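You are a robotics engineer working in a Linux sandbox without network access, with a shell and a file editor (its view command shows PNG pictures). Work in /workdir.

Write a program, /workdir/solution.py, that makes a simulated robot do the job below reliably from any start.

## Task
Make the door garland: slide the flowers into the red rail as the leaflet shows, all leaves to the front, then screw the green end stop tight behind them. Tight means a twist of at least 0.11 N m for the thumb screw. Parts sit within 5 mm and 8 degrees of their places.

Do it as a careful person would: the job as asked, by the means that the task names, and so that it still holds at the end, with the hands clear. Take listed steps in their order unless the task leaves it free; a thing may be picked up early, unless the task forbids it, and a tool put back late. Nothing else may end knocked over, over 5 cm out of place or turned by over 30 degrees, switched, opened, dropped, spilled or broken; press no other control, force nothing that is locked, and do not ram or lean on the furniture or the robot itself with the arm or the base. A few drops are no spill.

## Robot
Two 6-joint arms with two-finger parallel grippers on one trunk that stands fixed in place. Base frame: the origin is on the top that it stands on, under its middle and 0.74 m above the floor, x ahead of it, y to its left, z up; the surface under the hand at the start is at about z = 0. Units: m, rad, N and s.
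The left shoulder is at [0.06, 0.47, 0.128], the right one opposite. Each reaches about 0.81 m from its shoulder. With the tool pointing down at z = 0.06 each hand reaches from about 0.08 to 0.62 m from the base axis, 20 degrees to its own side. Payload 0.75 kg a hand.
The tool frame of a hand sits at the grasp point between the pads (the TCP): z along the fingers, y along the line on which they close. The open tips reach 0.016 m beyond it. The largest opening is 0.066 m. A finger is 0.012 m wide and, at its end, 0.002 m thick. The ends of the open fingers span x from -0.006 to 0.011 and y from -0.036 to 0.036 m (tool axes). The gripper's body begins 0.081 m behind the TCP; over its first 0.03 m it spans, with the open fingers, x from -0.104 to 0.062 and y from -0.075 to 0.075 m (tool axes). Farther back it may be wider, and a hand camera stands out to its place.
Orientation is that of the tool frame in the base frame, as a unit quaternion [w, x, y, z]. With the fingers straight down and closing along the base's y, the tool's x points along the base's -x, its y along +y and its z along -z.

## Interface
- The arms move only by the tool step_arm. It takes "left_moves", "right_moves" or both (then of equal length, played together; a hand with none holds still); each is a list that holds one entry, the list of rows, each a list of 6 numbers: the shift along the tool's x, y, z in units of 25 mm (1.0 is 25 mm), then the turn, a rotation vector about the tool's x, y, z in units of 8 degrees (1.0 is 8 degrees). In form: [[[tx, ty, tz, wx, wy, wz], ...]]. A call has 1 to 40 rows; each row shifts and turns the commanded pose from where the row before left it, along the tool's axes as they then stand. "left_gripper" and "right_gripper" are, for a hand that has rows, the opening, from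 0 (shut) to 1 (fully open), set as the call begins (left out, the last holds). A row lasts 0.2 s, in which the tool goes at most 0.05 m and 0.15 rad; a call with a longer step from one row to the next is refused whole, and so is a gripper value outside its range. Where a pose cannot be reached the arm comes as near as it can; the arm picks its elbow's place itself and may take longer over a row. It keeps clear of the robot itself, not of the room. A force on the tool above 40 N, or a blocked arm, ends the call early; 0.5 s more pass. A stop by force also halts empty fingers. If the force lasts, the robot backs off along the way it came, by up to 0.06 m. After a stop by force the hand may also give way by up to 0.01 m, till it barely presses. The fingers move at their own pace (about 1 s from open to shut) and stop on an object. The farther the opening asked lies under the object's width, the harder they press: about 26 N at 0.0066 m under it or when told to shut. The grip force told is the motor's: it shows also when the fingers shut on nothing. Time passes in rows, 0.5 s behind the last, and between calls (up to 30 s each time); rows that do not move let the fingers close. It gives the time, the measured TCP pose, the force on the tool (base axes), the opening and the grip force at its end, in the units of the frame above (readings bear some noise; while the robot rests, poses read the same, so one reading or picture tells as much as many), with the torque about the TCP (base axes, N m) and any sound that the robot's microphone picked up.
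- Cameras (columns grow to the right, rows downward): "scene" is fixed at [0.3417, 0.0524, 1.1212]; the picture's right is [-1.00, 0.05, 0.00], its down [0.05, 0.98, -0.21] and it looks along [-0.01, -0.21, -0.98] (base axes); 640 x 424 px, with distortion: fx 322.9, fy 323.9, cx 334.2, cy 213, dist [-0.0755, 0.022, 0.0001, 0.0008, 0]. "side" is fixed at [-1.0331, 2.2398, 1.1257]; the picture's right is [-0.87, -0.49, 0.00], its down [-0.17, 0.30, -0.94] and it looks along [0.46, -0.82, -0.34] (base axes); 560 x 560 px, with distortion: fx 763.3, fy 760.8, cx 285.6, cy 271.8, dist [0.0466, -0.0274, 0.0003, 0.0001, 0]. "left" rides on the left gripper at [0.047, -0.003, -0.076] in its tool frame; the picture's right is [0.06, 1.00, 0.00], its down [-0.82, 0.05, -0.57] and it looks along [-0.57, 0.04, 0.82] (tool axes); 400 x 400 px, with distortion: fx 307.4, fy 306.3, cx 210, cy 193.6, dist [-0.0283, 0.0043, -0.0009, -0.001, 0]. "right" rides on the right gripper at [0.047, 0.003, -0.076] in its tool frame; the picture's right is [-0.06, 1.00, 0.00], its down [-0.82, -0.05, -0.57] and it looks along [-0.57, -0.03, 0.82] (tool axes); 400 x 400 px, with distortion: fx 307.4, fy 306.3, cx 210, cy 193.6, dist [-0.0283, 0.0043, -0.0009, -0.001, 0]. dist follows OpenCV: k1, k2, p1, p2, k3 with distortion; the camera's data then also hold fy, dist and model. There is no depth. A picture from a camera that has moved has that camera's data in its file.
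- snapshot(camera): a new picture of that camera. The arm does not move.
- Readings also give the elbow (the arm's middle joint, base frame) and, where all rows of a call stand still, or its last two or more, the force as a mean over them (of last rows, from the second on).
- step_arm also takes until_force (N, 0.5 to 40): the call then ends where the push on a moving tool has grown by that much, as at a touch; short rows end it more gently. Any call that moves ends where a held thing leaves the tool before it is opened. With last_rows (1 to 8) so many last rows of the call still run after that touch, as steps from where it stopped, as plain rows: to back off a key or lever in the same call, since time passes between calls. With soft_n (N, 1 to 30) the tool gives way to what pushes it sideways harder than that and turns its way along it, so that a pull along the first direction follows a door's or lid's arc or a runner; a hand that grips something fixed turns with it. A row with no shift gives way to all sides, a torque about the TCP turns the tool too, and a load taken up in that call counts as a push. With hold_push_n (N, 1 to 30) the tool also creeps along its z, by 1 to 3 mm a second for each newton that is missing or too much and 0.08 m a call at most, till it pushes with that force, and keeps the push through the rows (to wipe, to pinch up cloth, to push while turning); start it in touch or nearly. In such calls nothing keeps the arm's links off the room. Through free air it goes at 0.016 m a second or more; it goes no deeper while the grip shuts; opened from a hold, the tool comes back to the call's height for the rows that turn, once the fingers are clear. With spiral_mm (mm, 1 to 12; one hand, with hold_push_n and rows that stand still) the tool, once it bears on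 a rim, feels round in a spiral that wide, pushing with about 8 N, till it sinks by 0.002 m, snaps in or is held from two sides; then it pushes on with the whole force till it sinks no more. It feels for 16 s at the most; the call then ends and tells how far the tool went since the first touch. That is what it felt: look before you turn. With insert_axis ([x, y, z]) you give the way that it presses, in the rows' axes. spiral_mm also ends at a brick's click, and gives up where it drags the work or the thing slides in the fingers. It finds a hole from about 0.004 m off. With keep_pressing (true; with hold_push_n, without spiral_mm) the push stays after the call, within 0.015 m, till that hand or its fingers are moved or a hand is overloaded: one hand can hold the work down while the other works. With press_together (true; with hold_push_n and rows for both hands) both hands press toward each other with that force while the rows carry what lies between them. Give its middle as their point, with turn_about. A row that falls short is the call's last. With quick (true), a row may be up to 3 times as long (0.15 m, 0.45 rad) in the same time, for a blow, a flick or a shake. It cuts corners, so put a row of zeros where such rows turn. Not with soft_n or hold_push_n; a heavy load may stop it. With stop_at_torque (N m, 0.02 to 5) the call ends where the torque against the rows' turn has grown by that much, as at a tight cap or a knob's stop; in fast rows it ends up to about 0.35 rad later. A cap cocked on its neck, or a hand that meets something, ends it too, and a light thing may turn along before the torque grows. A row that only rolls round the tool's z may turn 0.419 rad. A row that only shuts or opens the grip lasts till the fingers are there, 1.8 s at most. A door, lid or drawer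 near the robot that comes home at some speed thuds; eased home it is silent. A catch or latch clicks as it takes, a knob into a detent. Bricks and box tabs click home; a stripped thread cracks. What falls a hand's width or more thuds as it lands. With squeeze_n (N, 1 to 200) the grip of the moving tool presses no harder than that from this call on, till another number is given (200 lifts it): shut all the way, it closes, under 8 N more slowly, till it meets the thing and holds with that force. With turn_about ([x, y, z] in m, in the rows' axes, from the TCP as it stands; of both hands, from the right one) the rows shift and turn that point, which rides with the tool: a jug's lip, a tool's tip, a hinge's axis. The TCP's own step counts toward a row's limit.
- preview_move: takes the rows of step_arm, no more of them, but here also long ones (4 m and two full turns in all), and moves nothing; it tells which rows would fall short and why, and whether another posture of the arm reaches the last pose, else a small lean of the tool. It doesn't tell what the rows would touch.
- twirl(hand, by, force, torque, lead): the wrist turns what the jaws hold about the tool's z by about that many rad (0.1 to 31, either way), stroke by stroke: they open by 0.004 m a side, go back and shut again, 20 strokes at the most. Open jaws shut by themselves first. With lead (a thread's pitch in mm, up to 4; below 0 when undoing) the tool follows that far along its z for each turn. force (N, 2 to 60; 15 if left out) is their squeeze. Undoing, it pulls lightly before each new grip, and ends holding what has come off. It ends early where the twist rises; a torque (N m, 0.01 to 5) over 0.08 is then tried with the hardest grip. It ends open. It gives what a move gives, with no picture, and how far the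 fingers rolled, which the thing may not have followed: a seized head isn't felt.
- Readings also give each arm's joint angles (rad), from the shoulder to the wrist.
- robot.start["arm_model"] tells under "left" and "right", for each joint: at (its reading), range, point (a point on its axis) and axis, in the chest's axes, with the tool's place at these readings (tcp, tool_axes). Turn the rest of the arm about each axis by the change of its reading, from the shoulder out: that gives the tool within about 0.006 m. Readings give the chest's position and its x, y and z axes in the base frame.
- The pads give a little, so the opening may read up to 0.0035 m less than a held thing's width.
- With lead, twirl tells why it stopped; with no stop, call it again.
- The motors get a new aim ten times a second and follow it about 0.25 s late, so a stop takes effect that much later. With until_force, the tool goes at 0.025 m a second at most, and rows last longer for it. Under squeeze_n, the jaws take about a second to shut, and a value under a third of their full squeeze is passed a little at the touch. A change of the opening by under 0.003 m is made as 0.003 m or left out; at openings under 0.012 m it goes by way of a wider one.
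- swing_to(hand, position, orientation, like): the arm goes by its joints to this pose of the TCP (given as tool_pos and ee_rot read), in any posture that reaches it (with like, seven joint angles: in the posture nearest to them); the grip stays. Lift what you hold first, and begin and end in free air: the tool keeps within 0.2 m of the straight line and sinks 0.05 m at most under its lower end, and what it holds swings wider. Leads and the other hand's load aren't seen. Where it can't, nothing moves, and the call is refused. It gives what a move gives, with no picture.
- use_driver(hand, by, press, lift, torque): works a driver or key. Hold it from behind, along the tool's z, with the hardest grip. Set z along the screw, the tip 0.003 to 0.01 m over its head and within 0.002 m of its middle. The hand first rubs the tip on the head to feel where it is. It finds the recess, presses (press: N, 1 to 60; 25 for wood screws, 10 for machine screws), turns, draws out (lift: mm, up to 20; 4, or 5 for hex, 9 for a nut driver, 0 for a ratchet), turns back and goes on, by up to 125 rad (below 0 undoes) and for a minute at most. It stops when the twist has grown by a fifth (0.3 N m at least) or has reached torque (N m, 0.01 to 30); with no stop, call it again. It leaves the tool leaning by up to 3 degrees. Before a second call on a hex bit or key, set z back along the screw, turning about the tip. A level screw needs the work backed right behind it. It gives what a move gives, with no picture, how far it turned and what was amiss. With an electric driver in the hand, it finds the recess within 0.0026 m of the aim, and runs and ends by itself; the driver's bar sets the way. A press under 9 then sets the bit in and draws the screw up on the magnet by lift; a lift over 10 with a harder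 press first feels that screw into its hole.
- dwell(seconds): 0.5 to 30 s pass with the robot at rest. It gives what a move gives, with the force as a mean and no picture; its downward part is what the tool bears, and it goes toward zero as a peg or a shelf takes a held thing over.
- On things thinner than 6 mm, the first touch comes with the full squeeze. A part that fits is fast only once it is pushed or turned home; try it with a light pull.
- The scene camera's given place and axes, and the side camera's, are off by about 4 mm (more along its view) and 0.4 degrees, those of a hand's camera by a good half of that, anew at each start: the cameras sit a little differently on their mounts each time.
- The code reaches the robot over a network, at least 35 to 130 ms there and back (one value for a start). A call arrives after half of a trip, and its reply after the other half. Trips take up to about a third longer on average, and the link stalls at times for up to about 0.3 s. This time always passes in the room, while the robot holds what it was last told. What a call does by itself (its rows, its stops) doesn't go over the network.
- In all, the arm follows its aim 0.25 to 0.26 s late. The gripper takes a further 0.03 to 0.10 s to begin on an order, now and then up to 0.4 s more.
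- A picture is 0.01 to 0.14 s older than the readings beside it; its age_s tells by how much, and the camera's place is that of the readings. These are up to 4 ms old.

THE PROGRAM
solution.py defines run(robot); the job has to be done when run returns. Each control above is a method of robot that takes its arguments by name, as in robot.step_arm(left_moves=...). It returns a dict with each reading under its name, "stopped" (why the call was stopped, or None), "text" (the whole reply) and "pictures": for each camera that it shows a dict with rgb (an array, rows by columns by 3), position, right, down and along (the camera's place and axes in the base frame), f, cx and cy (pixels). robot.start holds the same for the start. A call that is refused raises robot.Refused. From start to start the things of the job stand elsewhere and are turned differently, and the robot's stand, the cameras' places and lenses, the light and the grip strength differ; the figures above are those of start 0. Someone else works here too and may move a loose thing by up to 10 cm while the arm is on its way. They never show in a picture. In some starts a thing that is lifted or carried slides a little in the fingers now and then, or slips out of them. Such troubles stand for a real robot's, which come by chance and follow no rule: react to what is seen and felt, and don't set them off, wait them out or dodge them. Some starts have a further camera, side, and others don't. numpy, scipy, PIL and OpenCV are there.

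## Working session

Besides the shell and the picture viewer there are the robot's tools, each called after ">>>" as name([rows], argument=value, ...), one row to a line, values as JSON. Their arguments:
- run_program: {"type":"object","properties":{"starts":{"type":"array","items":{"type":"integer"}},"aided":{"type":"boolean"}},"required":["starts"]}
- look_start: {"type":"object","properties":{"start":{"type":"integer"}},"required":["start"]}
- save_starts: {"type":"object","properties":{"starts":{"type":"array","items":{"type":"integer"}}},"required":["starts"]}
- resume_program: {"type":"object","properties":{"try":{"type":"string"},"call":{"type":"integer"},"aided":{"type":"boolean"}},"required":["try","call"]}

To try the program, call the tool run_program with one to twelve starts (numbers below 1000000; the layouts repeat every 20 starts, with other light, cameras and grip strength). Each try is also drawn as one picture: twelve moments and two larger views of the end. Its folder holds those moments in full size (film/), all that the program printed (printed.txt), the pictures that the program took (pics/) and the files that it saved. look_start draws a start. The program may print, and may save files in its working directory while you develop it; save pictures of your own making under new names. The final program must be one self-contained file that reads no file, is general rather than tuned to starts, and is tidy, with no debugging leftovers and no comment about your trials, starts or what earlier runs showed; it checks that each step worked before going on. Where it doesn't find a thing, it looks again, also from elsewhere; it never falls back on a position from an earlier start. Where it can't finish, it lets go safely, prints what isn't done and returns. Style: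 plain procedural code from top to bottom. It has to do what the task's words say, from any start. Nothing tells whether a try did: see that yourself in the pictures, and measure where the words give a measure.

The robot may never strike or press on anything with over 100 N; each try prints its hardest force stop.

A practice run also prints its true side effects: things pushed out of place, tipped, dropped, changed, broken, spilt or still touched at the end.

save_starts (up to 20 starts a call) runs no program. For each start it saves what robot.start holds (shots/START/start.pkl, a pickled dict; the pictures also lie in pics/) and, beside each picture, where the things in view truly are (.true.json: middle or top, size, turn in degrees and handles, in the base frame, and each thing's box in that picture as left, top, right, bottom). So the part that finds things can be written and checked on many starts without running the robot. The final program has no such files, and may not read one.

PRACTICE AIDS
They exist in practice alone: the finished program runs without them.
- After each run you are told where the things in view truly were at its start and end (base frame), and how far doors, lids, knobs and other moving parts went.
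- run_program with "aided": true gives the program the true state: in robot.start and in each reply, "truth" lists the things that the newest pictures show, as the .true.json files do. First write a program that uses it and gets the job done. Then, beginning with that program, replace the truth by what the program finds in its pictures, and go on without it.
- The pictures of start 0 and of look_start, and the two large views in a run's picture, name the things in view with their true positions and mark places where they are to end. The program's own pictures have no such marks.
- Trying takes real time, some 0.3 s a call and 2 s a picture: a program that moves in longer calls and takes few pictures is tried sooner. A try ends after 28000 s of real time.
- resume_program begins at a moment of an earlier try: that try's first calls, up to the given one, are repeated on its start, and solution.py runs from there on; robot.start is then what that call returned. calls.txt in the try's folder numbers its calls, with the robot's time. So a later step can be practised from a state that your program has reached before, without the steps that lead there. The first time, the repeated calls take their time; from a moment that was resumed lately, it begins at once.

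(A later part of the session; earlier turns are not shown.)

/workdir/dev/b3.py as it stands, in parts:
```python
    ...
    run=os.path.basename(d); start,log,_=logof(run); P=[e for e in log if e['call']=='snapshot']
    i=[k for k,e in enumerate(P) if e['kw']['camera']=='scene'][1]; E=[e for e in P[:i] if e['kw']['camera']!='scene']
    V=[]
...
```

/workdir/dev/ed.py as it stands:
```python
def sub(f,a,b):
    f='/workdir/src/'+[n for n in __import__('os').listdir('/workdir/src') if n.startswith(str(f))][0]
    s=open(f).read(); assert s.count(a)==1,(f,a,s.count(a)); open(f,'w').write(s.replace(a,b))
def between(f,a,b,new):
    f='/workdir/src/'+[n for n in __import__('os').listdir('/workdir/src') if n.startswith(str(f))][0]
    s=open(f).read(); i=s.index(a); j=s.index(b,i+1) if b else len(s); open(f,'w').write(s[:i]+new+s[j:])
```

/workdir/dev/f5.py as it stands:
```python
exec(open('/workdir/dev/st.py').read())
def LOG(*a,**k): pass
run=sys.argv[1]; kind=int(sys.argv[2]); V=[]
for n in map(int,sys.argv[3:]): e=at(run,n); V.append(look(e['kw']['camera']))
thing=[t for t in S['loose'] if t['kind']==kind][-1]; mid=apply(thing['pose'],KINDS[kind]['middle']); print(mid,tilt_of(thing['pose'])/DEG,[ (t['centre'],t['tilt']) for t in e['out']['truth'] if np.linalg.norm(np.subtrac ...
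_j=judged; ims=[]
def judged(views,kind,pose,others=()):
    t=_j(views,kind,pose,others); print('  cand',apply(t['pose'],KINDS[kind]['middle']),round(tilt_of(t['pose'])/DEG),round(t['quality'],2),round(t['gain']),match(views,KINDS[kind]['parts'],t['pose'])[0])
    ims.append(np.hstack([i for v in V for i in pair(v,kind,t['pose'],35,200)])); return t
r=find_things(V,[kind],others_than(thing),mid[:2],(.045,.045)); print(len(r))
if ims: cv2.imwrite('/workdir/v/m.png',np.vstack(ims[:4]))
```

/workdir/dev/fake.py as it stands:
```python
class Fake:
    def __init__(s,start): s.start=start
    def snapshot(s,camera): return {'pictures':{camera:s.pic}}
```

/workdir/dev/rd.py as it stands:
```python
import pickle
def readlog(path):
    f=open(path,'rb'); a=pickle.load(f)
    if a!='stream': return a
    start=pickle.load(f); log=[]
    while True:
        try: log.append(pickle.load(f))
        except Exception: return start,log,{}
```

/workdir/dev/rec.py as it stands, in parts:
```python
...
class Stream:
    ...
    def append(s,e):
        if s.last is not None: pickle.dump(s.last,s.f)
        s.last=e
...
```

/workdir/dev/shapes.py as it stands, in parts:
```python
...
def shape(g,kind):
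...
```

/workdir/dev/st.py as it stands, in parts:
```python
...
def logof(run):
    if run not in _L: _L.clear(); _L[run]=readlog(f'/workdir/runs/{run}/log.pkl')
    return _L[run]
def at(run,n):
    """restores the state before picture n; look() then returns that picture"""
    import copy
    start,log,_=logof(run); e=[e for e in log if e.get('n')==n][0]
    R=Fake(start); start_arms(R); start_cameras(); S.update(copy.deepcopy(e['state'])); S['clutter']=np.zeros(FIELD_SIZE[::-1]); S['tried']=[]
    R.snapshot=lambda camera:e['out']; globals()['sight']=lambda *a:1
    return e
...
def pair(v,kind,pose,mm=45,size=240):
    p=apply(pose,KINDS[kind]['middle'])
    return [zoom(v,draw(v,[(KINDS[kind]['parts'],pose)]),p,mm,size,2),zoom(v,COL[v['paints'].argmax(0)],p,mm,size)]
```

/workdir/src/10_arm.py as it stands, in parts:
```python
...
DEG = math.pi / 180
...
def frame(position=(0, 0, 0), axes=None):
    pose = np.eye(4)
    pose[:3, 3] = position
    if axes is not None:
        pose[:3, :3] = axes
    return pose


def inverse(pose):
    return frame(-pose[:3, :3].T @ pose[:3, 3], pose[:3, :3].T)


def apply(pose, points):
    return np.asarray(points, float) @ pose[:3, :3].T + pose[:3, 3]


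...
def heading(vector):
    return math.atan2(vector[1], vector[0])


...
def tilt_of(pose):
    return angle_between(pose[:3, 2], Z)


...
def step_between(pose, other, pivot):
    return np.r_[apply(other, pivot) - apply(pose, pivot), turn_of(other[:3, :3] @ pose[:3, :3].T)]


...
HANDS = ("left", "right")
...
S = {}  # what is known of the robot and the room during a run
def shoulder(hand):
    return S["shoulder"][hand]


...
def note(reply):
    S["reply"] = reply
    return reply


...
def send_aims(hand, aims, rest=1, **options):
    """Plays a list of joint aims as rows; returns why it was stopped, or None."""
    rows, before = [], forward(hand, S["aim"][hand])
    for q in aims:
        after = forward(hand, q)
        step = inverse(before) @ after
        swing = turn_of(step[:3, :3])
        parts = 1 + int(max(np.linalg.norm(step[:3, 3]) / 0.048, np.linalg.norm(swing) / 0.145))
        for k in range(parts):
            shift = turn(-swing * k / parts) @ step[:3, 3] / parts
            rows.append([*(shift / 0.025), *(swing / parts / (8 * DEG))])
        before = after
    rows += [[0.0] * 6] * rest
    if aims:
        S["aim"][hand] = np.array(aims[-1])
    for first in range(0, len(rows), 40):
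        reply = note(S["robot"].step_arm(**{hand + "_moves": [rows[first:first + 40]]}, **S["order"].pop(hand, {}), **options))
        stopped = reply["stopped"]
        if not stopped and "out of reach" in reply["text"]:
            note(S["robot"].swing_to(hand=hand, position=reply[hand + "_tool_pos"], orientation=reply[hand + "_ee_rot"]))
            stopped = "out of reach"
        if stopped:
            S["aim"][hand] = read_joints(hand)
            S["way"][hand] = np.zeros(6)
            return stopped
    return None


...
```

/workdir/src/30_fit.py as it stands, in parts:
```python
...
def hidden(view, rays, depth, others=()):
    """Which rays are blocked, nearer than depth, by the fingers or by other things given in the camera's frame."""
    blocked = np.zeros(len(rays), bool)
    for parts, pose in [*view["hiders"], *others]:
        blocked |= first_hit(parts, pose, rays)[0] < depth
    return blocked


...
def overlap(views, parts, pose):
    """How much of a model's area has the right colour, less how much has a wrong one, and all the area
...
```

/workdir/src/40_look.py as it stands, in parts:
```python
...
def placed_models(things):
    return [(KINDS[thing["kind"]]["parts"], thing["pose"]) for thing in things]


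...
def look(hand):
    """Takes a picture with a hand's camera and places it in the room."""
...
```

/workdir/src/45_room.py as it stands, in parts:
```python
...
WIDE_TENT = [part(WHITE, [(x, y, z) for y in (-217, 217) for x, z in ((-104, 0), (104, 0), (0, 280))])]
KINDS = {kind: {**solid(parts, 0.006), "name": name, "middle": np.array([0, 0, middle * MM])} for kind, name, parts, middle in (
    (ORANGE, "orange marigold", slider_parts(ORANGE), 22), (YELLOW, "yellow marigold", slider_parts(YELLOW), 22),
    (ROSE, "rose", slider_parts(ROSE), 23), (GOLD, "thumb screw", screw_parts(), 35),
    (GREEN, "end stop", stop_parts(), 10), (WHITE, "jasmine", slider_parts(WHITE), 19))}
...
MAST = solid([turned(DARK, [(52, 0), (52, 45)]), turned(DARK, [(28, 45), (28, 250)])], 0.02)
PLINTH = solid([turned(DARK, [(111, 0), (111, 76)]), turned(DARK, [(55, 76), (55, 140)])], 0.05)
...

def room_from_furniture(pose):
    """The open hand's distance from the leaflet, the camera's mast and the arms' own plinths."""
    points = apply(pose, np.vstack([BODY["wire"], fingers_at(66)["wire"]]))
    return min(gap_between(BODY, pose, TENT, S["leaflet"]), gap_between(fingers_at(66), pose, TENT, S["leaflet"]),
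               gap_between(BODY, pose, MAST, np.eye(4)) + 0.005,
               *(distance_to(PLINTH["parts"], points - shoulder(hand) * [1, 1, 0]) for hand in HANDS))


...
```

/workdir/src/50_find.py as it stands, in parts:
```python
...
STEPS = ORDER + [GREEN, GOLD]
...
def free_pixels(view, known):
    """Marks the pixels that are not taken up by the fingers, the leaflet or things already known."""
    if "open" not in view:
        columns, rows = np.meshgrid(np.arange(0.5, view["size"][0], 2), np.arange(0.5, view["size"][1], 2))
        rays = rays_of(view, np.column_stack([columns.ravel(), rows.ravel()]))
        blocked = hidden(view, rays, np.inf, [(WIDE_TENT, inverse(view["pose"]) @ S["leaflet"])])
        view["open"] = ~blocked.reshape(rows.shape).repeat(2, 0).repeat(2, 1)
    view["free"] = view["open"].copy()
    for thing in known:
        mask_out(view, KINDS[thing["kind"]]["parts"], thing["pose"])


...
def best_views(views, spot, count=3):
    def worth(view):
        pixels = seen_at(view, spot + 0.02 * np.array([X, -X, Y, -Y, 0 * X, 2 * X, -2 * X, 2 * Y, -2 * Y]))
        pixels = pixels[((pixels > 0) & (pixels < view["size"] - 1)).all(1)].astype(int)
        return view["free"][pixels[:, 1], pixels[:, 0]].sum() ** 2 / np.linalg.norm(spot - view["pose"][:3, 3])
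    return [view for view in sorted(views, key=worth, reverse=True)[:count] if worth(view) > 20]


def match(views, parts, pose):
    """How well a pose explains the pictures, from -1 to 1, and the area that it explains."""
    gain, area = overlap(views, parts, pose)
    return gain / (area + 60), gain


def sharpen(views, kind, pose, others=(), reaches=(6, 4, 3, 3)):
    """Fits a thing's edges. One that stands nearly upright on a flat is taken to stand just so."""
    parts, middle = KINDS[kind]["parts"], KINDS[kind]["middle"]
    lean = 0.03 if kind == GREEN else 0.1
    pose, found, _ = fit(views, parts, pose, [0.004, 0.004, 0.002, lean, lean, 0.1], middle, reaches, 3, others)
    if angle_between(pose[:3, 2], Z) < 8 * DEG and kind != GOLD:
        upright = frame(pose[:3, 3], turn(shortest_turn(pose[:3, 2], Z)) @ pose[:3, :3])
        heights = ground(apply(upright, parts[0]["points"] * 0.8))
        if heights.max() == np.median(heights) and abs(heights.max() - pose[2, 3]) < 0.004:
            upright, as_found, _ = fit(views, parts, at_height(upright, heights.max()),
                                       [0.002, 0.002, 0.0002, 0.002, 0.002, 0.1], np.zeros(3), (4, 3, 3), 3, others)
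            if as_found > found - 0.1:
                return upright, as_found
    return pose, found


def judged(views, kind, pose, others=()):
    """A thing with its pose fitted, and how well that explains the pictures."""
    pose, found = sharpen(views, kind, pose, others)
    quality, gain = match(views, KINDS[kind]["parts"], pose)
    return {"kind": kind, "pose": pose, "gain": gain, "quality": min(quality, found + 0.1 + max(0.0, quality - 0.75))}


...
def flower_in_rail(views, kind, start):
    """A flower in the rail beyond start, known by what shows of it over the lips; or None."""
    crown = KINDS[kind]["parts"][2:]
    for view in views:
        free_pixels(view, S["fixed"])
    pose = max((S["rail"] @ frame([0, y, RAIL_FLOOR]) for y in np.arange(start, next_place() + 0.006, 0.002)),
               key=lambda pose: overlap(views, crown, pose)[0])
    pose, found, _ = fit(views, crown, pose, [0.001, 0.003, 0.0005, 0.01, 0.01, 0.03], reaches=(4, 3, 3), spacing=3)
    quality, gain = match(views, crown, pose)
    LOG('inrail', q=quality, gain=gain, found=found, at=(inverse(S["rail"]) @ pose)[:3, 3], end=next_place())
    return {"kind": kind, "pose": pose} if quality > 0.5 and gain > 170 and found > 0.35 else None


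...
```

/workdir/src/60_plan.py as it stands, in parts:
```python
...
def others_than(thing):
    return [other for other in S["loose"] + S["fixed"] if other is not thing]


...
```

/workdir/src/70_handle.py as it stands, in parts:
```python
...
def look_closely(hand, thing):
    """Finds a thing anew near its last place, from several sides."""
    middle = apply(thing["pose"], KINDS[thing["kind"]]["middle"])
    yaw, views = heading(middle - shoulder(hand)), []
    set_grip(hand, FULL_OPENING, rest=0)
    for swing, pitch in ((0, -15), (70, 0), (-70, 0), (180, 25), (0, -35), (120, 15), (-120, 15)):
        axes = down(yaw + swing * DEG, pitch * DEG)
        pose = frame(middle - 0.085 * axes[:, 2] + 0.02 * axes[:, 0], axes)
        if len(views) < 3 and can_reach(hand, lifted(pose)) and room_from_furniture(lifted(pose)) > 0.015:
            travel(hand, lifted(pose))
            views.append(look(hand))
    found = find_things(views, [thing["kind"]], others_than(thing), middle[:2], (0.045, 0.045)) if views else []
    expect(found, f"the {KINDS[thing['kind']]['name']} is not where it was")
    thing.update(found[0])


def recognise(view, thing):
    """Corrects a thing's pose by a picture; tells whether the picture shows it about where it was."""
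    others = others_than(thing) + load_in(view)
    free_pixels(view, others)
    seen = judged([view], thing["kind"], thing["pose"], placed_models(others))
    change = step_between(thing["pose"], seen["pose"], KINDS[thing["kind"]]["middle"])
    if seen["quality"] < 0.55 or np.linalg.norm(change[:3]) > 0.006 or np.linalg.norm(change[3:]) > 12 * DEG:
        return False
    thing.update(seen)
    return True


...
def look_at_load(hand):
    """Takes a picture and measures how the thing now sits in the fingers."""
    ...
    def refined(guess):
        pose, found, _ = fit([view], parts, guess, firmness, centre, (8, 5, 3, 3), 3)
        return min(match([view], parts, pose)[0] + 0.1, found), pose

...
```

View /workdir/v/m.png

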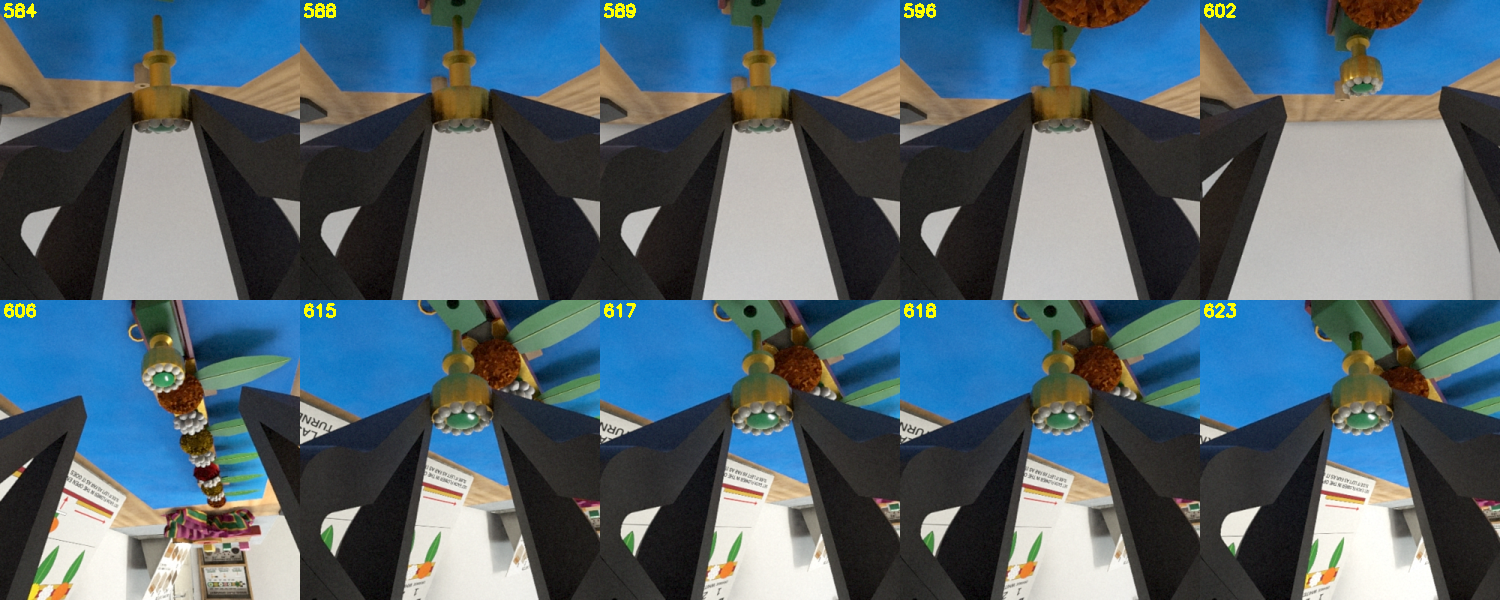

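```bash
cd /workdir && cat > dev/g2.py <<'EOF'
exec(open('/workdir/dev/rd.py').read())
import sys
_,log,_=readlog(f'/workdir/runs/{sys.argv[1]}/log.pkl'); prev=None
for e in log:
    if e['call']=='snapshot' and e['n']>=int(sys.argv[2]):
        T=e['out']['truth']; r=[(t['centre'],t['tilt'] if 'tilt' in t else 0) for t in T if t['name']=='garland rail']
        f=sorted([round(t['centre'][1]*1e3) for t in T if 'slider' in t['name'] and .033<t['centre'][2]<.04],reverse=True)
        s=[(t['centre'],t.get('tilt')) for t in T if t['name'] in('end stop','thumb screw')]
        print(e['n'],e['kw']['camera'][0],r,f,s)
EOF
python dev/g2.py 017_start40 530; python dev/lv.py 017_start40 text 626 730 | grep -v '#' | cut -c1-150 | awk 'NR%1==0' | head -60
```

```text
534 r [([0.325, 0.013, 0.019], 0)] [183, 146, 108, 71, 33, -5, -43, -80, -160] [([0.263, -0.297, 0.02], 0), ([0.341, -0.276, 0.025], 90)]
535 s [([0.325, 0.013, 0.019], 0)] [183, 146, 108, 71, 33, -5, -43, -80, -160] [([0.263, -0.297, 0.02], 0), ([0.341, -0.276, 0.025], 90)]
543 r [([0.325, 0.013, 0.019], 0)] [183, 146, 108, 71, 33, -4, -43, -80, -118] [([0.263, -0.297, 0.02], 0), ([0.341, -0.276, 0.025], 90)]
544 s [([0.325, 0.013, 0.019], 0)] [183, 146, 108, 71, 33, -4, -43, -80, -118] [([0.263, -0.297, 0.02], 0), ([0.341, -0.276, 0.025], 90)]
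546 r [([0.325, 0.013, 0.019], 0)] [183, 146, 108, 71, 33, -4, -43, -80, -118] [([0.263, -0.297, 0.02], 0), ([0.341, -0.276, 0.025], 90)]
557 r [([0.325, 0.013, 0.019], 0)] [183, 146, 108, 71, 33, -4, -43, -80, -118] [([0.317, -0.161, 0.05], 0), ([0.341, -0.276, 0.025], 90)]
559 r [([0.325, 0.013, 0.019], 0)] [183, 146, 108, 71, 33, -4, -43, -80, -118] [([0.318, -0.162, 0.041], 1), ([0.341, -0.276, 0.025], 90)]
569 r [([0.325, 0.013, 0.019], 0)] [183, 146, 108, 71, 33, -5, -43, -80, -118] [([0.319, -0.16, 0.026], 0), ([0.341, -0.276, 0.025], 90)]
570 s [([0.325, 0.013, 0.019], 0)] [183, 146, 108, 71, 33, -5, -43, -80, -118] [([0.319, -0.16, 0.026], 0), ([0.341, -0.276, 0.025], 90)]
571 s [([0.325, 0.013, 0.019], 0)] [183, 146, 108, 71, 33, -5, -43, -80, -118] [([0.319, -0.16, 0.026], 0), ([0.341, -0.276, 0.025], 90)]
573 r [([0.325, 0.013, 0.019], 0)] [183, 146, 108, 71, 33, -5, -43, -80, -118] [([0.319, -0.16, 0.026], 0), ([0.341, -0.276, 0.025], 90)]
584 r [([0.325, 0.013, 0.019], 0)] [183, 146, 108, 71, 33, -5, -43, -80, -118] [([0.319, -0.16, 0.026], 0), ([0.316, -0.159, 0.08], 1)]
588 r [([0.325, 0.013, 0.019], 0)] [183, 146, 108, 71, 33, -5, -43, -80, -118] [([0.319, -0.16, 0.026], 0), ([0.318, -0.16, 0.064], 0)]
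589 r [([0.325, 0.013, 0.019], 0)] [183, 146, 108, 71, 33, -5, -43, -80, -118] [([0.319, -0.16, 0.026], 0), ([0.318, -0.16, 0.064], 0)]
596 r [([0.325, 0.013, 0.019], 0)] [183, 146, 108, 71, 33, -5, -43, -80, -118] [([0.319, -0.159, 0.026], 0), ([0.318, -0.158, 0.052], 2)]
602 r [([0.325, 0.014, 0.019], 0)] [184, 146, 109, 71, 33, -4, -42, -79, -117] [([0.319, -0.165, 0.026], 0), ([0.32, -0.164, 0.043], 7)]
603 s [([0.325, 0.014, 0.019], 0)] [184, 146, 109, 71, 33, -4, -42, -79, -117] [([0.319, -0.165, 0.026], 0), ([0.32, -0.164, 0.043], 7)]
606 r [([0.325, 0.014, 0.019], 0)] [184, 146, 109, 71, 33, -4, -42, -79, -117] [([0.319, -0.165, 0.026], 0), ([0.32, -0.164, 0.043], 7)]
615 r [([0.325, 0.014, 0.019], 0)] [184, 146, 109, 71, 33, -4, -42, -79, -117] [([0.319, -0.164, 0.026], 0), ([0.318, -0.163, 0.079], 1)]
617 r [([0.325, 0.014, 0.019], 0)] [184, 146, 109, 71, 33, -4, -42, -79, -117] [([0.319, -0.164, 0.026], 0), ([0.318, -0.162, 0.07], 1)]
618 r [([0.325, 0.014, 0.019], 0)] [184, 146, 109, 71, 33, -4, -42, -79, -117] [([0.319, -0.164, 0.026], 0), ([0.318, -0.162, 0.07], 1)]
623 r [([0.325, 0.014, 0.019], 0)] [184, 146, 109, 71, 33, -4, -42, -79, -117] [([0.319, -0.163, 0.026], 0), ([0.319, -0.162, 0.053], 1)]
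633 r [([0.324, 0.013, 0.019], 0)] [181, 144, 106, 68, 31, -7, -45, -82, -121] [([0.318, -0.16, 0.026], 0), ([0.318, -0.161, 0.042], 0)]
634 s [([0.324, 0.013, 0.019], 0)] [181, 144, 106, 68, 31, -7, -45, -82, -121] [([0.318, -0.16, 0.026], 0), ([0.318, -0.161, 0.042], 0)]
626 step r 2 [0.3175, -0.1636, 0.0737] 0.0238 19.6 [3.0, 1.5, 7.0]  
627 step r 2 [0.3175, -0.1636, 0.0737] 0.0238 19.5 [3.2, 0.2, 7.0]  
628 step r 2 [0.3175, -0.1636, 0.0737] 0.0238 19.7 [3.1, 0.5, 7.7]  
629 step r 2 [0.3175, -0.163, 0.0712] 0.0236 19.0 [0.8, 0.8, 10.0]  
630 step r 4 gripper=0.673 [0.3179, -0.1638, 0.0707] 0.0446 0.1 [-1.6, -1.9, -1.5]  
631 step r 4 [0.3109, -0.1749, 0.0908] 0.0446 0.0 [8.5, 9.4, -4.6]  
632 step r 3 gripper=1.0 [0.3059, -0.1847, 0.1093] 0.0655 0.1 [7.9, 10.2, -2.6]  
633 snap right
634 snap scene
635 step r 32 gripper=0.576 [0.3169, -0.1602, 0.1106] 0.0376 0.1 [-10.3, -11.8, -4.9]  
636 step r 3 [0.3175, -0.1591, 0.0816] 0.0376 0.1 [1.6, 2.6, 6.4]  
637 step r 2 [0.3173, -0.1621, 0.0775] 0.0376 0.1 [-1.8, -0.6, 1.7]  
638 step r 2 [0.3173, -0.1599, 0.077] 0.0376 0.1 [1.6, 0.8, 5.3]  
639 step r 2 [0.3166, -0.1604, 0.0692] 0.0376 0.1 [2.4, 2.2, 6.5]  
640 step r 2 [0.3161, -0.1607, 0.0656] 0.0376 0.2 [1.5, 0.8, 5.1]  
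641 step r 2 [0.3169, -0.1594, 0.0656] 0.0376 0.0 [3.0, 0.6, 5.7]  
642 step r 2 [0.3169, -0.1594, 0.0655] 0.0376 0.0 [0.6, 1.9, 4.7]  
643 step r 2 [0.3171, -0.1596, 0.0655] 0.0376 0.1 [0.5, -1.2, 2.5]  
644 step r 5 gripper=0.0 ueeze_n=200 [0.3168, -0.1593, 0.0655] 0.0239 24.8 [0.7, 1.7, 5.8]  
645 step r 39 _torque=0.2 [0.317, -0.1594, 0.0652] 0.0239 25.8 [-1.5, 0.1, 5.2]  
646 step r 3 gripper=0.545 [0.3171, -0.1598, 0.0648] 0.0359 0.1 [0.2, 2.7, 3.5]  
647 step r 2 [0.3171, -0.1598, 0.0648] 0.0359 0.1 [1.2, 1.5, 5.2]  
648 step r 2 [0.3171, -0.1598, 0.0648] 0.0359 0.0 [1.4, 1.9, 4.7]  
649 step r 2 [0.3171, -0.1598, 0.0648] 0.0359 0.1 [1.0, 2.4, 4.5]  
650 step r 2 [0.3171, -0.1598, 0.0648] 0.0359 0.0 [0.8, 1.3, 4.4]  
651 step r 5 gripper=0.0 ueeze_n=200 [0.3175, -0.1602, 0.0647] 0.0239 24.7 [0.0, 0.9, 2.7]  
652 step r 39 _torque=0.2 [0.3172, -0.1597, 0.0644] 0.0239 25.7 [-6.0, -7.6, 1.5]  
653 step r 3 gripper=0.545 [0.318, -0.159, 0.0644] 0.0359 0.1 [3.6, 3.1, 5.3]  
654 step r 40 [0.3159, -0.1614, 0.0669] 0.0359 0.0 [2.8, 4.6, -5.4]  
655 step r 5 [0.3154, -0.1617, 0.067] 0.0359 0.1 [1.5, 3.9, -5.9]  
656 step r 2 [0.3172, -0.1605, 0.0666] 0.0359 0.0 [3.0, 4.7, -3.4]  
657 step r 5 gripper=0.0 ueeze_n=200 [0.3174, -0.1603, 0.0666] 0.0239 25.0 [4.1, 5.3, -0.1]  
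658 step r 39 _torque=0.2 [0.3177, -0.1601, 0.0669] 0.0239 25.1 [6.2, 7.0, 0.1]  
659 step r 3 gripper=0.545 [0.3172, -0.1596, 0.0669] 0.0359 0.1 [3.0, 4.0, -4.1]  
660 step r 2 [0.3173, -0.1597, 0.0669] 0.0359 0.1 [4.3, 5.2, -3.7]  
661 step r 2 [0.3179, -0.1602, 0.0669] 0.0359 0.2 [4.7, 5.2, -4.2]  
662 step r 2 [0.3173, -0.1597, 0.0669] 0.0359 0.1 [6.0, 6.8, -4.7]  
663 step r 2 [0.3173, -0.1597, 0.0669] 0.0359 0.2 [4.1, 6.7, -3.9]  
664 step r 5 gripper=0.0 ueeze_n=200 [0.3171, -0.1601, 0.0668] 0.0239 25.1 [0.4, 0.0, -0.3]  
665 step r 39 _torque=0.2 [0.3171, -0.1602, 0.0668] 0.0239 25.3 [4.3, 4.9, 0.5]  
666 step r 3 gripper=0.545 [0.3163, -0.1597, 0.067] 0.0359 0.0 [3.0, 6.4, -3.6]  
667 step r 40 [0.3171, -0.1593, 0.0652] 0.0359 0.0 [-8.2, -8.8, -1.6]  
668 step r 5 [0.3179, -0.1592, 0.0651] 0.0359 0.1 [-8.0, -9.7, -2.0]  
669 step r 2 [0.3166, -0.1601, 0.0651] 0.0359 0.2 [-6.5, -8.3, -0.8]  
670 step r 2 [0.3165, -0.16, 0.0651] 0.0359 0.1 [-7.7, -6.4, 1.7]  
671 step r 2 [0.3178, -0.1593, 0.065] 0.0359 0.1 [-4.4, -6.0, 2.2]  
672 step r 2 [0.3181, -0.1591, 0.065] 0.0359 0.1 [-1.5, -2.7, 1.6]  
673 step r 5 gripper=0.0 ueeze_n=200 [0.3176, -0.1591, 0.065] 0.0236 24.9 [-5.6, -6.8, -0.9]  
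674 step r 39 _torque=0.2 [0.3171, -0.1602, 0.0649] 0.0236 25.2 [-1.5, -1.5, 3.6]  
675 step r 3 gripper=0.545 [0.3172, -0.1604, 0.0649] 0.0355 0.0 [-5.6, -8.4, 0.9]  
676 step r 2 [0.3172, -0.1604, 0.0649] 0.0355 0.0 [-7.1, -8.4, 0.8]  
677 step r 2 [0.3166, -0.1599, 0.0646] 0.0355 0.0 [-6.0, -8.9, -0.6]  
678 step r 2 [0.3166, -0.16, 0.0646] 0.0355 0.1 [-9.0, -10.1, -1.9]  
679 step r 2 [0.3166, -0.16, 0.0646] 0.0355 0.0 [-9.1, -10.5, -0.9]  
680 step r 5 gripper=0.0 ueeze_n=200 [0.3166, -0.1604, 0.0646] 0.0236 24.9 [-8.6, -10.2, 0.7]  
681 step r 39 _torque=0.2 [0.3166, -0.159, 0.0645] 0.0236 24.9 [-6.3, -6.9, 1.3]  
682 step r 3 gripper=0.545 [0.317, -0.1593, 0.0645] 0.0355 0.1 [-4.9, -3.8, -0.4]  
683 step r 40 [0.3162, -0.1624, 0.0655] 0.0355 0.1 [9.6, 12.0, -1.7]  
684 step r 5 [0.3161, -0.1623, 0.0655] 0.0355 0.1 [2.4, 4.3, -4.2]  
685 step r 2 [0.3168, -0.1614, 0.0657] 0.0355 0.1 [6.5, 7.1, -1.9]  
```

```bash
cd /workdir && python dev/lv.py 017_start24 text 514 592 | grep -v 'settle\|step' | cut -c1-200; python - <<'EOF'
exec(open('/workdir/dev/st.py').read())
def LOG(*a,**k): pass
start,log,_=logof('017_start24')
for e in log:
    if e['call']=='snapshot' and e['n'] in (29,30,31,518,549,558,567,591) and e['state']:
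        print(e['n'],[(np.round(apply(t['pose'],KINDS[3]['middle']),3).tolist(),round(tilt_of(t['pose'])/DEG),round(heading(t['pose'][:3,2])/DEG),round(t.get('quality',0),2)) for t in e['state']['loose'] if t['kind']==3],[(t['centre'],t['tilt']) for t in e['out']['truth'] if 'jasm' in t['name'] and t['tilt']>5])
EOF
python dev/lv.py 017_start24 range 549 592
```

```text
517 snap right
   # rail {'found': 0.5829, 'at': [-0.0, -0.0, -0.0001, -0.0001, 0.0, -0.0002]}
   # inrail {'q': 0.8522, 'gain': 1868.2398, 'found': 0.6312, 'at': [0.0001, 0.1196, 0.0061], 'end': 0.117}
518 snap scene
   # board {'far': 0.0007, 'found': 0.9018}
   # SETBACK {'why': 'no hand can take the jasmine'}
521 snap scene
   # board {'far': 0.0008, 'found': 0.8896}
524 snap left
526 snap left
528 snap left
530 snap left
532 snap left
535 snap right
537 snap right
539 snap right
541 snap right
543 snap right
545 snap right
547 snap right
549 snap right
   # inrail {'q': -0.9121, 'gain': -2641.7828, 'found': 0.0336, 'at': [0.0, 0.03, 0.006], 'end': 0.079}
   # standing {'gain': 1894.7596, 'area': 2370.6139}
   # take {'hand': 'right', 'kind': 3, 'at': [0.499, -0.316, 0.016], 'tilt': 89, 'b': -50, 'w': 0.0285, 'to': [0.46, -0.315, 0.012]}
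551 snap right
553 snap right
555 snap right
557 snap right
558 snap scene
   # board {'far': 0.0011, 'found': 0.9632}
   # take {'hand': 'right', 'kind': 3, 'at': [0.5, -0.315, 0.015], 'tilt': 89, 'b': 40, 'w': 0.0285, 'to': [0.46, -0.285, 0.012]}
560 snap right
562 snap right
564 snap right
566 snap right
567 snap scene
   # board {'far': 0.0011, 'found': 0.9632}
   # take {'hand': 'right', 'kind': 3, 'at': [0.501, -0.315, 0.016], 'tilt': 89, 'b': -75, 'w': 0.0285, 'to': [0.454, -0.294, 0.018]}
569 snap right
577 snap right
   # load {'q': 0.6512, 'change': [0.4, -0.2, 0.0, -0.4, 2.0, 1.6]}
584 snap right
586 snap right
588 snap right
590 snap right
591 snap scene
   # board {'far': 0.0021, 'found': 0.8405}
   # take {'hand': 'right', 'kind': 3, 'at': [0.456, -0.295, 0.014], 'tilt': 1, 'b': 0, 'w': 0.0285, 'to': [0.321, -0.163, 0.018]}
29 [] [([0.508, -0.324, 0.014], 88)]
31 [] [([0.508, -0.324, 0.014], 88)]
518 [([0.137, 0.41, 0.024], 45, -104, np.float64(0.71))] [([0.508, -0.324, 0.014], 88)]
549 [] [([0.508, -0.324, 0.014], 88)]
558 [([0.513, -0.329, 0.015], 89, -46, np.float64(0.76))] [([0.508, -0.324, 0.014], 88)]
567 [([0.514, -0.329, 0.016], 89, -48, np.float64(0.76))] [([0.508, -0.324, 0.014], 88)]
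591 [([0.456, -0.295, 0.033], 1, -132, np.float64(0.93))] []
[549, 551, 553, 555, 557, 560, 562, 564, 566, 569, 577, 584, 586, 588, 590]
```

View /workdir/v/m.png

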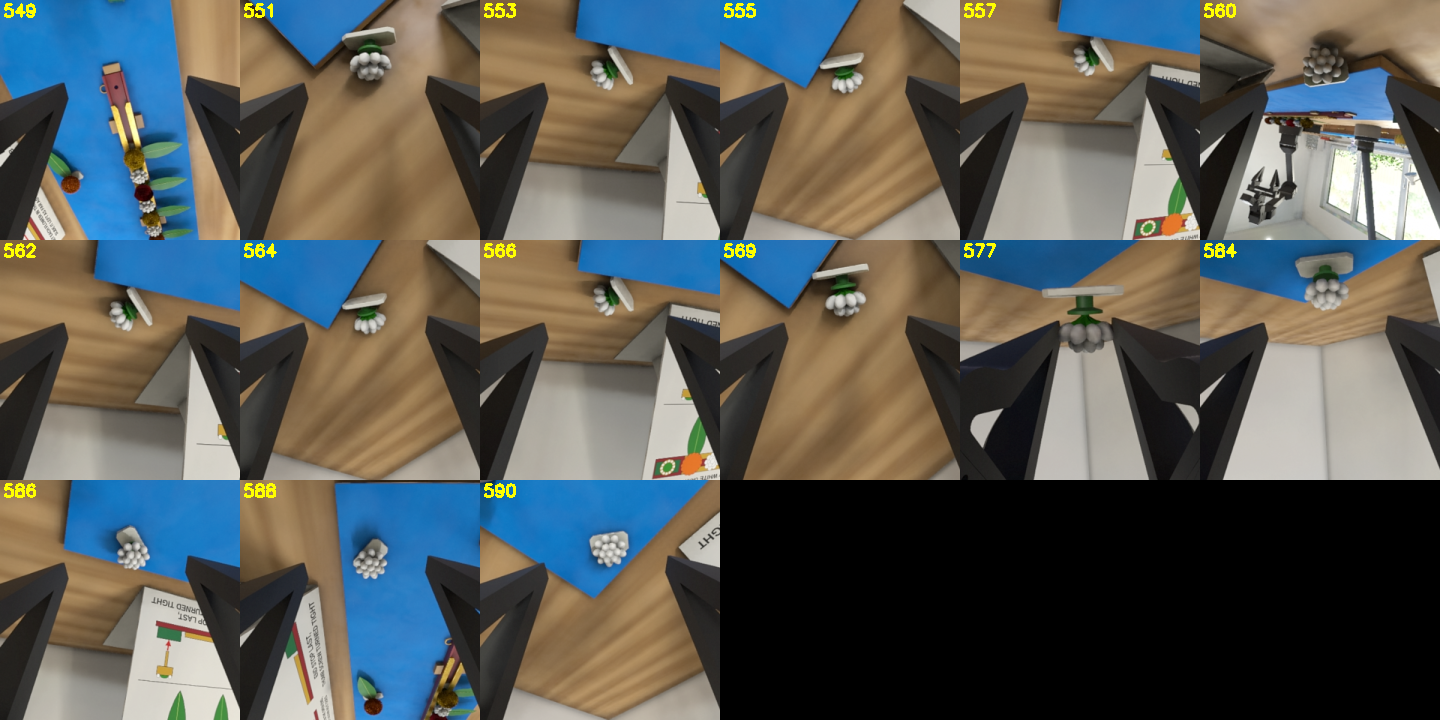

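```bash
cd /workdir && cat > dev/r1.py <<'EOF'
# replays recognise on hover pictures: r1.py run kind n n ...
exec(open('/workdir/dev/st.py').read())
def LOG(*a,**k): pass
run=sys.argv[1]; kind=int(sys.argv[2]); ims=[]
for n in map(int,sys.argv[3:]):
    e=at(run,n); v=look(e['kw']['camera']); aim=apply(v['tool'],[0,0,.05])
    t=min((t for t in S['loose'] if t['kind']==kind),key=lambda t:math.dist(t['pose'][:3,3],aim)); o=others_than(t); free_pixels(v,o)
    pose,found=sharpen([v],kind,t['pose'],placed_models(o)); q,g=match([v],KINDS[kind]['parts'],pose); ch=step_between(t['pose'],pose,KINDS[kind]['middle'])
    print(n,'q',round(q,2),'found',round(found,2),'gain',round(g),np.round(ch*[1e3,1e3,1e3,57,57,57],1))
    ims+=pair(v,kind,pose,32,260)
cv2.imwrite('/workdir/v/m.png',np.hstack(ims))
EOF
python dev/r1.py 017_start24 3 551 560 584; cp v/m.png v/m2.png
cat > /tmp/j.py <<'EOF'
exec(open('/workdir/dev/st.py').read())
def LOG(*a,**k): pass
run='017_start24'; start,log,_=logof(run); P=[e for e in log if e['call']=='snapshot' and 34<e['n']<=64 and e['kw']['camera']!='scene']; nxt=[e for e in log if e['call']=='snapshot' and e['n']>64][0]
V=[]
for e in P: at(run,e['n']); S['errors']=nxt['state']['errors']; V.append(look(e['kw']['camera']))
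at(run,nxt['n']); ims=[]
for t in S['loose']:
    if t['kind']==3: print(np.round(t['pose'][:3,3],3),round(t['quality'],2),round(t['gain']))
t=[t for t in S['loose'] if t['kind']==3 and t['pose'][1,3]>.38][0]
for v in V: free_pixels(v,[])
for v in best_views(V,t['pose'][:3,3]): ims+=pair(v,3,t['pose'],70,260)
cv2.imwrite('/workdir/v/m.png',np.hstack(ims))
EOF
python /tmp/j.py; python -c "
import cv2,numpy as np
a,b=cv2.imread('/workdir/v/m2.png'),cv2.imread('/workdir/v/m.png'); w=max(a.shape[1],b.shape[1]); cv2.imwrite('/workdir/v/m.png',np.vstack([np.pad(i,((0,0),(0,w-i.shape[1]),(0,0))) for i in (a,b)]))"
```

```text
551 q 0.54 found 0.63 gain 684 [ 0.7 -0.2 -1.4 -1.   0.5 -1.8]
560 q 0.36 found 0.47 gain 446 [-1.6  0.3  0.4  3.3 -2.1  1.7]
584 q -0.14 found 0.14 gain -122 [ 0.2 -0.1  0.  -2.9  1.8  1.9]
[0.534 0.313 0.   ] 0.89 3795
[0.445 0.287 0.012] 0.94 3460
[ 0.275 -0.049  0.012] 0.93 3156
[0.14  0.423 0.011] 0.71 2900
```

View /workdir/v/m.png

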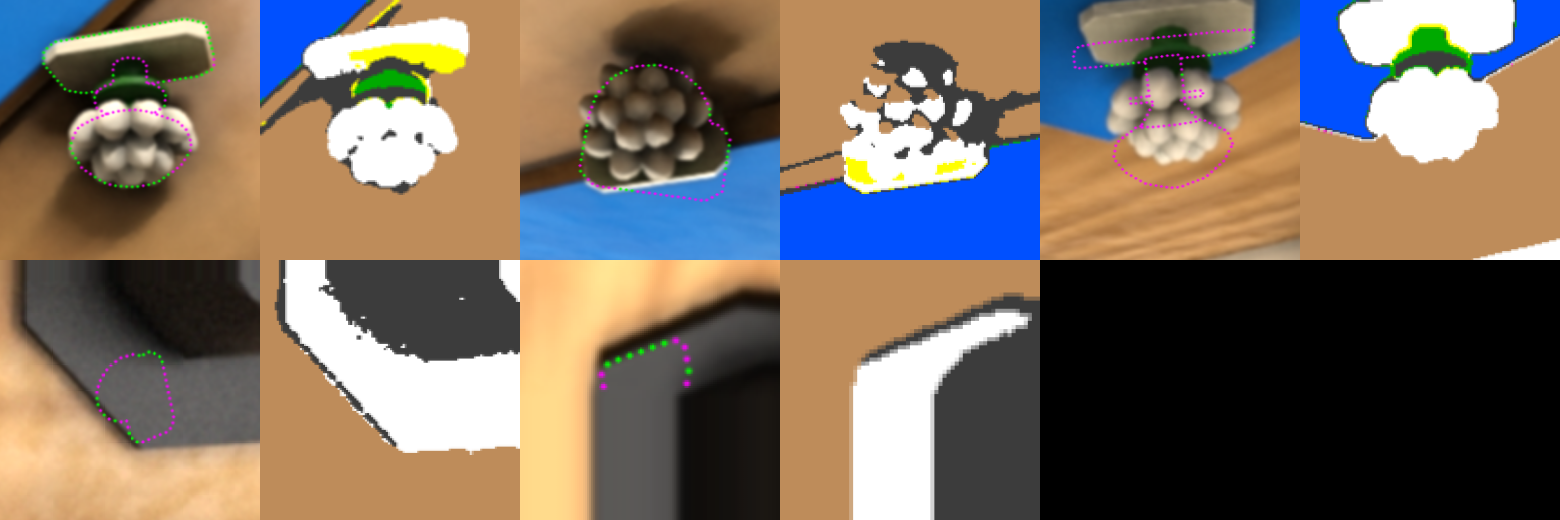

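```bash
cd /workdir && cat > /tmp/e.py <<'EOF'
exec(open('dev/ed.py').read())
sub(45,'''def room_from_furniture(pose):''','''def plinth_of(hand):
    return frame((shoulder(hand) + S["errors"][hand][6:9]) * [1, 1, 0])


def room_from_furniture(pose):''')
sub(45,'''points - shoulder(hand) * [1, 1, 0]) for hand in HANDS))''','''points - plinth_of(hand)[:3, 3]) for hand in HANDS))''')
sub(50,'''    """Marks the pixels that are not taken up by the fingers, the leaflet or things already known."""''','''    """Marks the pixels that are not taken up by the robot, the leaflet or things already known."""''')
sub(50,'''        blocked = hidden(view, rays, np.inf, [(WIDE_TENT, inverse(view["pose"]) @ S["leaflet"])])''','''        furniture = [(WIDE_TENT, S["leaflet"]), (MAST["parts"], np.eye(4))] + [(PLINTH["parts"], plinth_of(hand)) for hand in HANDS]
        blocked = hidden(view, rays, np.inf, [(parts, inverse(view["pose"]) @ place) for parts, place in furniture])''')
between(50,'def match(','def sharpen(','''def match(views, parts, pose, found):
    """How well a pose explains the pictures, from -1 to 1, and the area that it explains.
    Both the colours and the share of edges found count; where the colours are plainly right, the edges less."""
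    gain, area = overlap(views, parts, pose)
    quality = gain / (area + 60)
    return min(quality, found + 0.1 + max(0.0, quality - 0.75)), gain


''')
sub(50,'''    quality, gain = match(views, KINDS[kind]["parts"], pose)
    return {"kind": kind, "pose": pose, "gain": gain, "quality": min(quality, found + 0.1 + max(0.0, quality - 0.75))}''','''    quality, gain = match(views, KINDS[kind]["parts"], pose, found)
    return {"kind": kind, "pose": pose, "gain": gain, "quality": quality}''')
sub(50,'quality, gain = match(views, crown, pose)','quality, gain = match(views, crown, pose, found)')
sub(50,'if quality > 0.5 and gain > 170 and found > 0.35 else None','if quality > 0.45 and gain > 150 else None')
sub(70,'return min(match([view], parts, pose)[0] + 0.1, found), pose','return match([view], parts, pose, found - 0.2)[0] + 0.1, pose')
sub(70,'    thing.update(found[0])','    thing.update(found[0], checked=True)')
sub(70,'''    if seen["quality"] < 0.55 or np''','''    least = 0.3 if thing.pop("checked", False) else 0.55
    if seen["quality"] < least or np''')
sub(10,'''            note(S["robot"].swing_to(hand=hand, position=reply[hand + "_tool_pos"], orientation=reply[hand + "_ee_rot"]))
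''','''            with contextlib.suppress(S["robot"].Refused):
                note(S["robot"].swing_to(hand=hand, position=reply[hand + "_tool_pos"], orientation=reply[hand + "_ee_rot"]))
''')
EOF
python /tmp/e.py; grep -n "match(" src/*.py dev/*.py | cut -c1-140
cat > /tmp/j.py <<'EOF'
exec(open('/workdir/dev/st.py').read())
def LOG(t,**k): print(t,k)
run='017_start18'; start,log,_=logof(run); P=[e for e in log if e['call']=='snapshot' and 156<e['n']<=186 and e['kw']['camera']!='scene']; nxt=[e for e in log if e['call']=='snapshot' and e['n']>186][0]
V=[]
for e in P: at(run,e['n']); S['errors']=nxt['state']['errors']; V.append(look(e['kw']['camera']))
at(run,nxt['n']); print(len(S['fixed']),[ (t['kind'],np.round(t['pose'][:3,3],3).tolist()) for t in S['loose']])
_f=fit; keep=[]
def fit(*a,**k): r=_f(*a,**k); keep.append(r[0]); return r
flower_in_rail(V,STEPS[len(S['fixed'])],.014); ims=[]; k=STEPS[len(S['fixed'])]; print(k)
G=sorted(V,key=lambda v:-overlap([v],KINDS[k]['parts'][2:],keep[-1])[0])[:3]
for v in G: ims+=pair(v,k,keep[-1],70,260)
cv2.imwrite('/workdir/v/m.png',np.hstack(ims))
EOF
python /tmp/j.py; python dev/lv.py 017_start18 text 123 156 | grep -v 'settle\|step' | cut -c1-200
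```

```text
src/50_find.py:120:def match(views, parts, pose, found):
src/50_find.py:147:    quality, gain = match(views, KINDS[kind]["parts"], pose, found)
src/50_find.py:187:    quality, gain = match(views, crown, pose, found)
src/70_handle.py:170:        return match([view], parts, pose, found - 0.2)[0] + 0.1, pose
dev/a1.py:9:    print(n,np.round(step_between(before,held['hold'],np.zeros(3))*[1e3,1e3,1e3,57,57,57],1),np.round(match([v],k,pose),2),t and
dev/a4.py:9:    print(arg,'q %.2f found %.2f'%(match([v],k,pose)[0],found),np.round(step_between(th['pose'],pose,KINDS[k]['middle'])*[1e3,1e
dev/f4.py:20:        th=j0(views,kind,pose); got.append((pose,th)); print(st,name,np.round(match(views,kind,pose),2),'->',np.round(match(vie
dev/f5.py:8:    t=_j(views,kind,pose,others); print('  cand',apply(t['pose'],KINDS[kind]['middle']),round(tilt_of(t['pose'])/DEG),round(t['q
dev/r1.py:8:    pose,found=sharpen([v],kind,t['pose'],placed_models(o)); q,g=match([v],KINDS[kind]['parts'],pose); ch=step_between(t['pose']
2 [(6, [0.462, -0.156, 0.012]), (7, [0.324, -0.155, 0.018]), (7, [0.468, 0.006, 0.012]), (9, [0.425, 0.168, 0.012]), (8, [0.326, -0.281, 0.025]), (2, [0.253, -0.278, 0.012]), (3, [0.499, 0.233, 0.011]), (3, [0.398, 0.305, 0.011]), (3, [0.376, -0.452, 0.02])]
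inrail {'q': np.float64(0.1976027397260274), 'gain': np.float64(14750.18035787912), 'found': np.float64(0.0976027397260274), 'at': array([0.   , 0.011, 0.006]), 'end': 0.26899999999999996}
7
123 snap scene
   # board {'far': 0.0011, 'found': 0.8412}
   # take {'hand': 'right', 'kind': 7, 'at': [0.46, -0.237, 0.012], 'tilt': 0, 'b': -5, 'w': 0.031, 'to': [0.323, -0.158, 0.018]}
125 snap right
138 snap right
   # load {'q': 0.8722, 'change': [-0.5, 0.3, 0.6, -6.8, 1.1, 0.0]}
   # rail {'found': 0.9808, 'at': [0.0006, 0.0003, 0.0, -0.0, 0.0, 0.0001]}
140 snap right
   # load {'q': 0.9669, 'change': [0.3, -0.3, -1.1, -0.2, -0.6, -0.2]}
   # rail {'found': 1.0, 'at': [0.0005, 0.0002, 0.0001, 0.0, 0.0, 0.0008]}
144 snap right
   # load {'q': 0.9779, 'change': [0.0, -0.1, -0.1, -0.1, -0.1, 0.0]}
   # rail {'found': 1.0, 'at': [0.0002, 0.0001, 0.0, 0.0, -0.0, 0.0003]}
154 snap right
   # rail {'found': 0.9474, 'at': [0.0001, 0.0001, 0.0, 0.0, 0.0, -0.0002]}
155 snap scene
   # board {'far': 0.0009, 'found': 0.8706}
   # SETBACK {'why': 'a thing is no longer where it was'}
```

View /workdir/v/m.png

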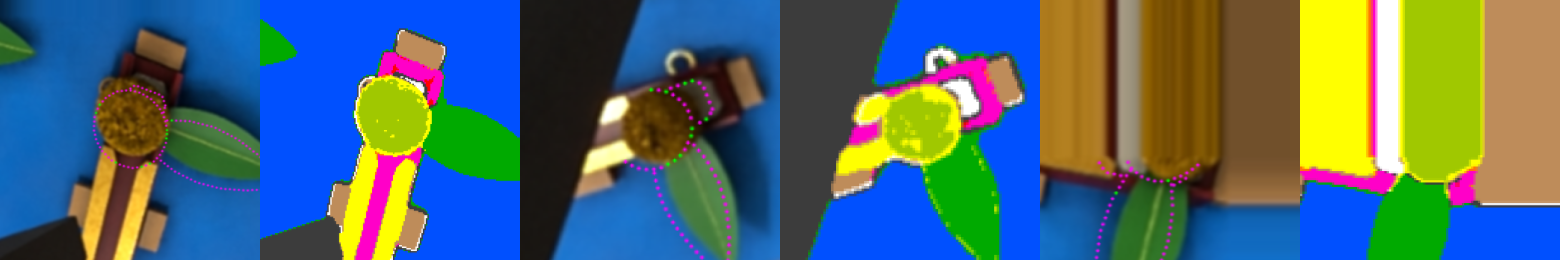

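```bash
cd /workdir && sed -i 's/return match(\[view\], parts, pose, found - 0.2)\[0\] + 0.1, pose/return match([view], parts, pose, found)[0], pose/' src/70_handle.py && sed -i "s/q,g=match(\[v\],KINDS\[kind\]\['parts'\],pose)/q,g=match([v],KINDS[kind]['parts'],pose,9)/" dev/r1.py && sed -i "s/match(views,KINDS\[kind\]\['parts'\],t\['pose'\])/match(views,KINDS[kind]['parts'],t['pose'],9)/" dev/f5.py && cat > dev/b4.py <<'EOF'
# replays all in-hand fits
exec(open('/workdir/dev/st.py').read())
G=[]
def LOG(t,**k): G.append(k)
for d in sorted(sum((glob.glob(f'/workdir/runs/{a}*') for a in sys.argv[1:]),[])):
    run=os.path.basename(d); start,log,_=logof(run); out=[]
    for a,b in zip(log,log[1:]):
        if b.get('tag')=='load':
            at(run,a['n'])
            try: look_at_load(a['kw']['camera'])
            except Setback as t: out.append('FAIL')
            g=G[-1]
            if g['q']<.62 or np.abs(g['change']-b['change']).max()>1.5: out.append(f"{a['n']}:k{S['held']['kind']} {b['q']:.2f}->{g['q']:.2f} d{np.abs(g['change']-b['change']).max():.0f}")
    print(run,out)
EOF
python dev/b4.py 016 017; python dev/b3.py 017
```

```text
016_start10 []
016_start11 []
016_start12 ['200:k3 0.84->0.74 d10']
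016_start13 []
016_start2 []
016_start3 ['279:k9 0.86->0.72 d5', '483:k3 0.63->0.55 d0']
016_start7 []
016_start9 []
017_start14 []
017_start15 []
017_start16 []
017_start17 []
017_start18 ['218:k3 0.50->0.40 d0', '370:k3 0.71->0.55 d0']
017_start24 ['461:k7 0.80->0.94 d2']
017_start37 []
017_start40 ['459:k3 0.49->0.56 d19']
017_start14 0s 0 nan []
017_start15 0s 0 nan []
017_start16 0s 0 nan []
017_start17 0s 0 nan []
017_start18 0s 0 nan []
017_start24 0s 0 nan []
017_start37 0s 0 nan []
017_start40 0s 0 nan []
numpy/_core/fromnumeric.py:3860: RuntimeWarning: Mean of empty slice.
  return _methods._mean(a, axis=axis, dtype=dtype,
numpy/_core/_methods.py:144: RuntimeWarning: invalid value encountered in scalar divide
  ret = ret.dtype.type(ret / rcount)
```

```bash
cd /workdir && cat > /tmp/e.py <<'EOF'
exec(open('dev/ed.py').read())
sub(70,'''        return match([view], parts, pose, found)[0], pose''','''        gain, area = overlap([view], parts, pose)
        return min(gain / (area + 60) + 0.1, found), pose''')
EOF
python /tmp/e.py
python - <<'EOF'
s=open('/workdir/dev/b3.py').read()
s=s.replace("i=[k for k,e in enumerate(P) if e['kw']['camera']=='scene'][1]; E=[e for e in P[:i] if e['kw']['camera']!='scene']","E=[e for e in P if e['kw']['camera']!='scene' and not e['state']['loose'] and e['n']<34]; i=[k for k,e in enumerate(P) if e['n']>E[-1]['n']][0]")
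open('/workdir/dev/b3.py','w').write(s)
EOF
cat > dev/l1.py <<'EOF'
exec(open('/workdir/dev/st.py').read())
def LOG(t,**k): print(k)
ims=[]
for a in sys.argv[1:]:
    run,n=a.split(':'); e=at(run,int(n)); v=look_at_load(e['kw']['camera']); h=S['held']; ims+=pair(v,h['kind'],v['tool']@h['hold'],32,260)
cv2.imwrite('/workdir/v/m.png',np.hstack(ims))
EOF
python dev/l1.py 017_start18:218 017_start40:459 017_start18:370; python dev/b3.py 017
```

```text
{'q': np.float64(0.5018589193609061), 'change': array([ 0.2,  0.4, -0.1,  1.7, -1.3, -0. ])}
{'q': np.float64(0.488929889298893), 'change': array([ 0.2,  0.3,  0.5, -0.3, -1.9,  0.3])}
{'q': np.float64(0.6520520293804126), 'change': array([-0.3, -0.5,  0.9,  1.5, -0.2,  1.6])}
017_start14 2s 11 [-11.   7.   0.] ['6:d3 t25-15 q0.84']
017_start15 2s 11 [0. 3. 0.] []
017_start16 2s 11 [1. 6. 0.] []
017_start17 2s 11 [3. 6. 0.] []
017_start18 6s 11 [5. 1. 0.] ['3:d2 t75+8 q0.78', '3:d3 t77-3 q0.59']
017_start24 2s 11 [ 3. -3.  0.] []
017_start37 2s 11 [-6.  1.  0.] []
017_start40 3s 11 [ 2. -4.  0.] []
```

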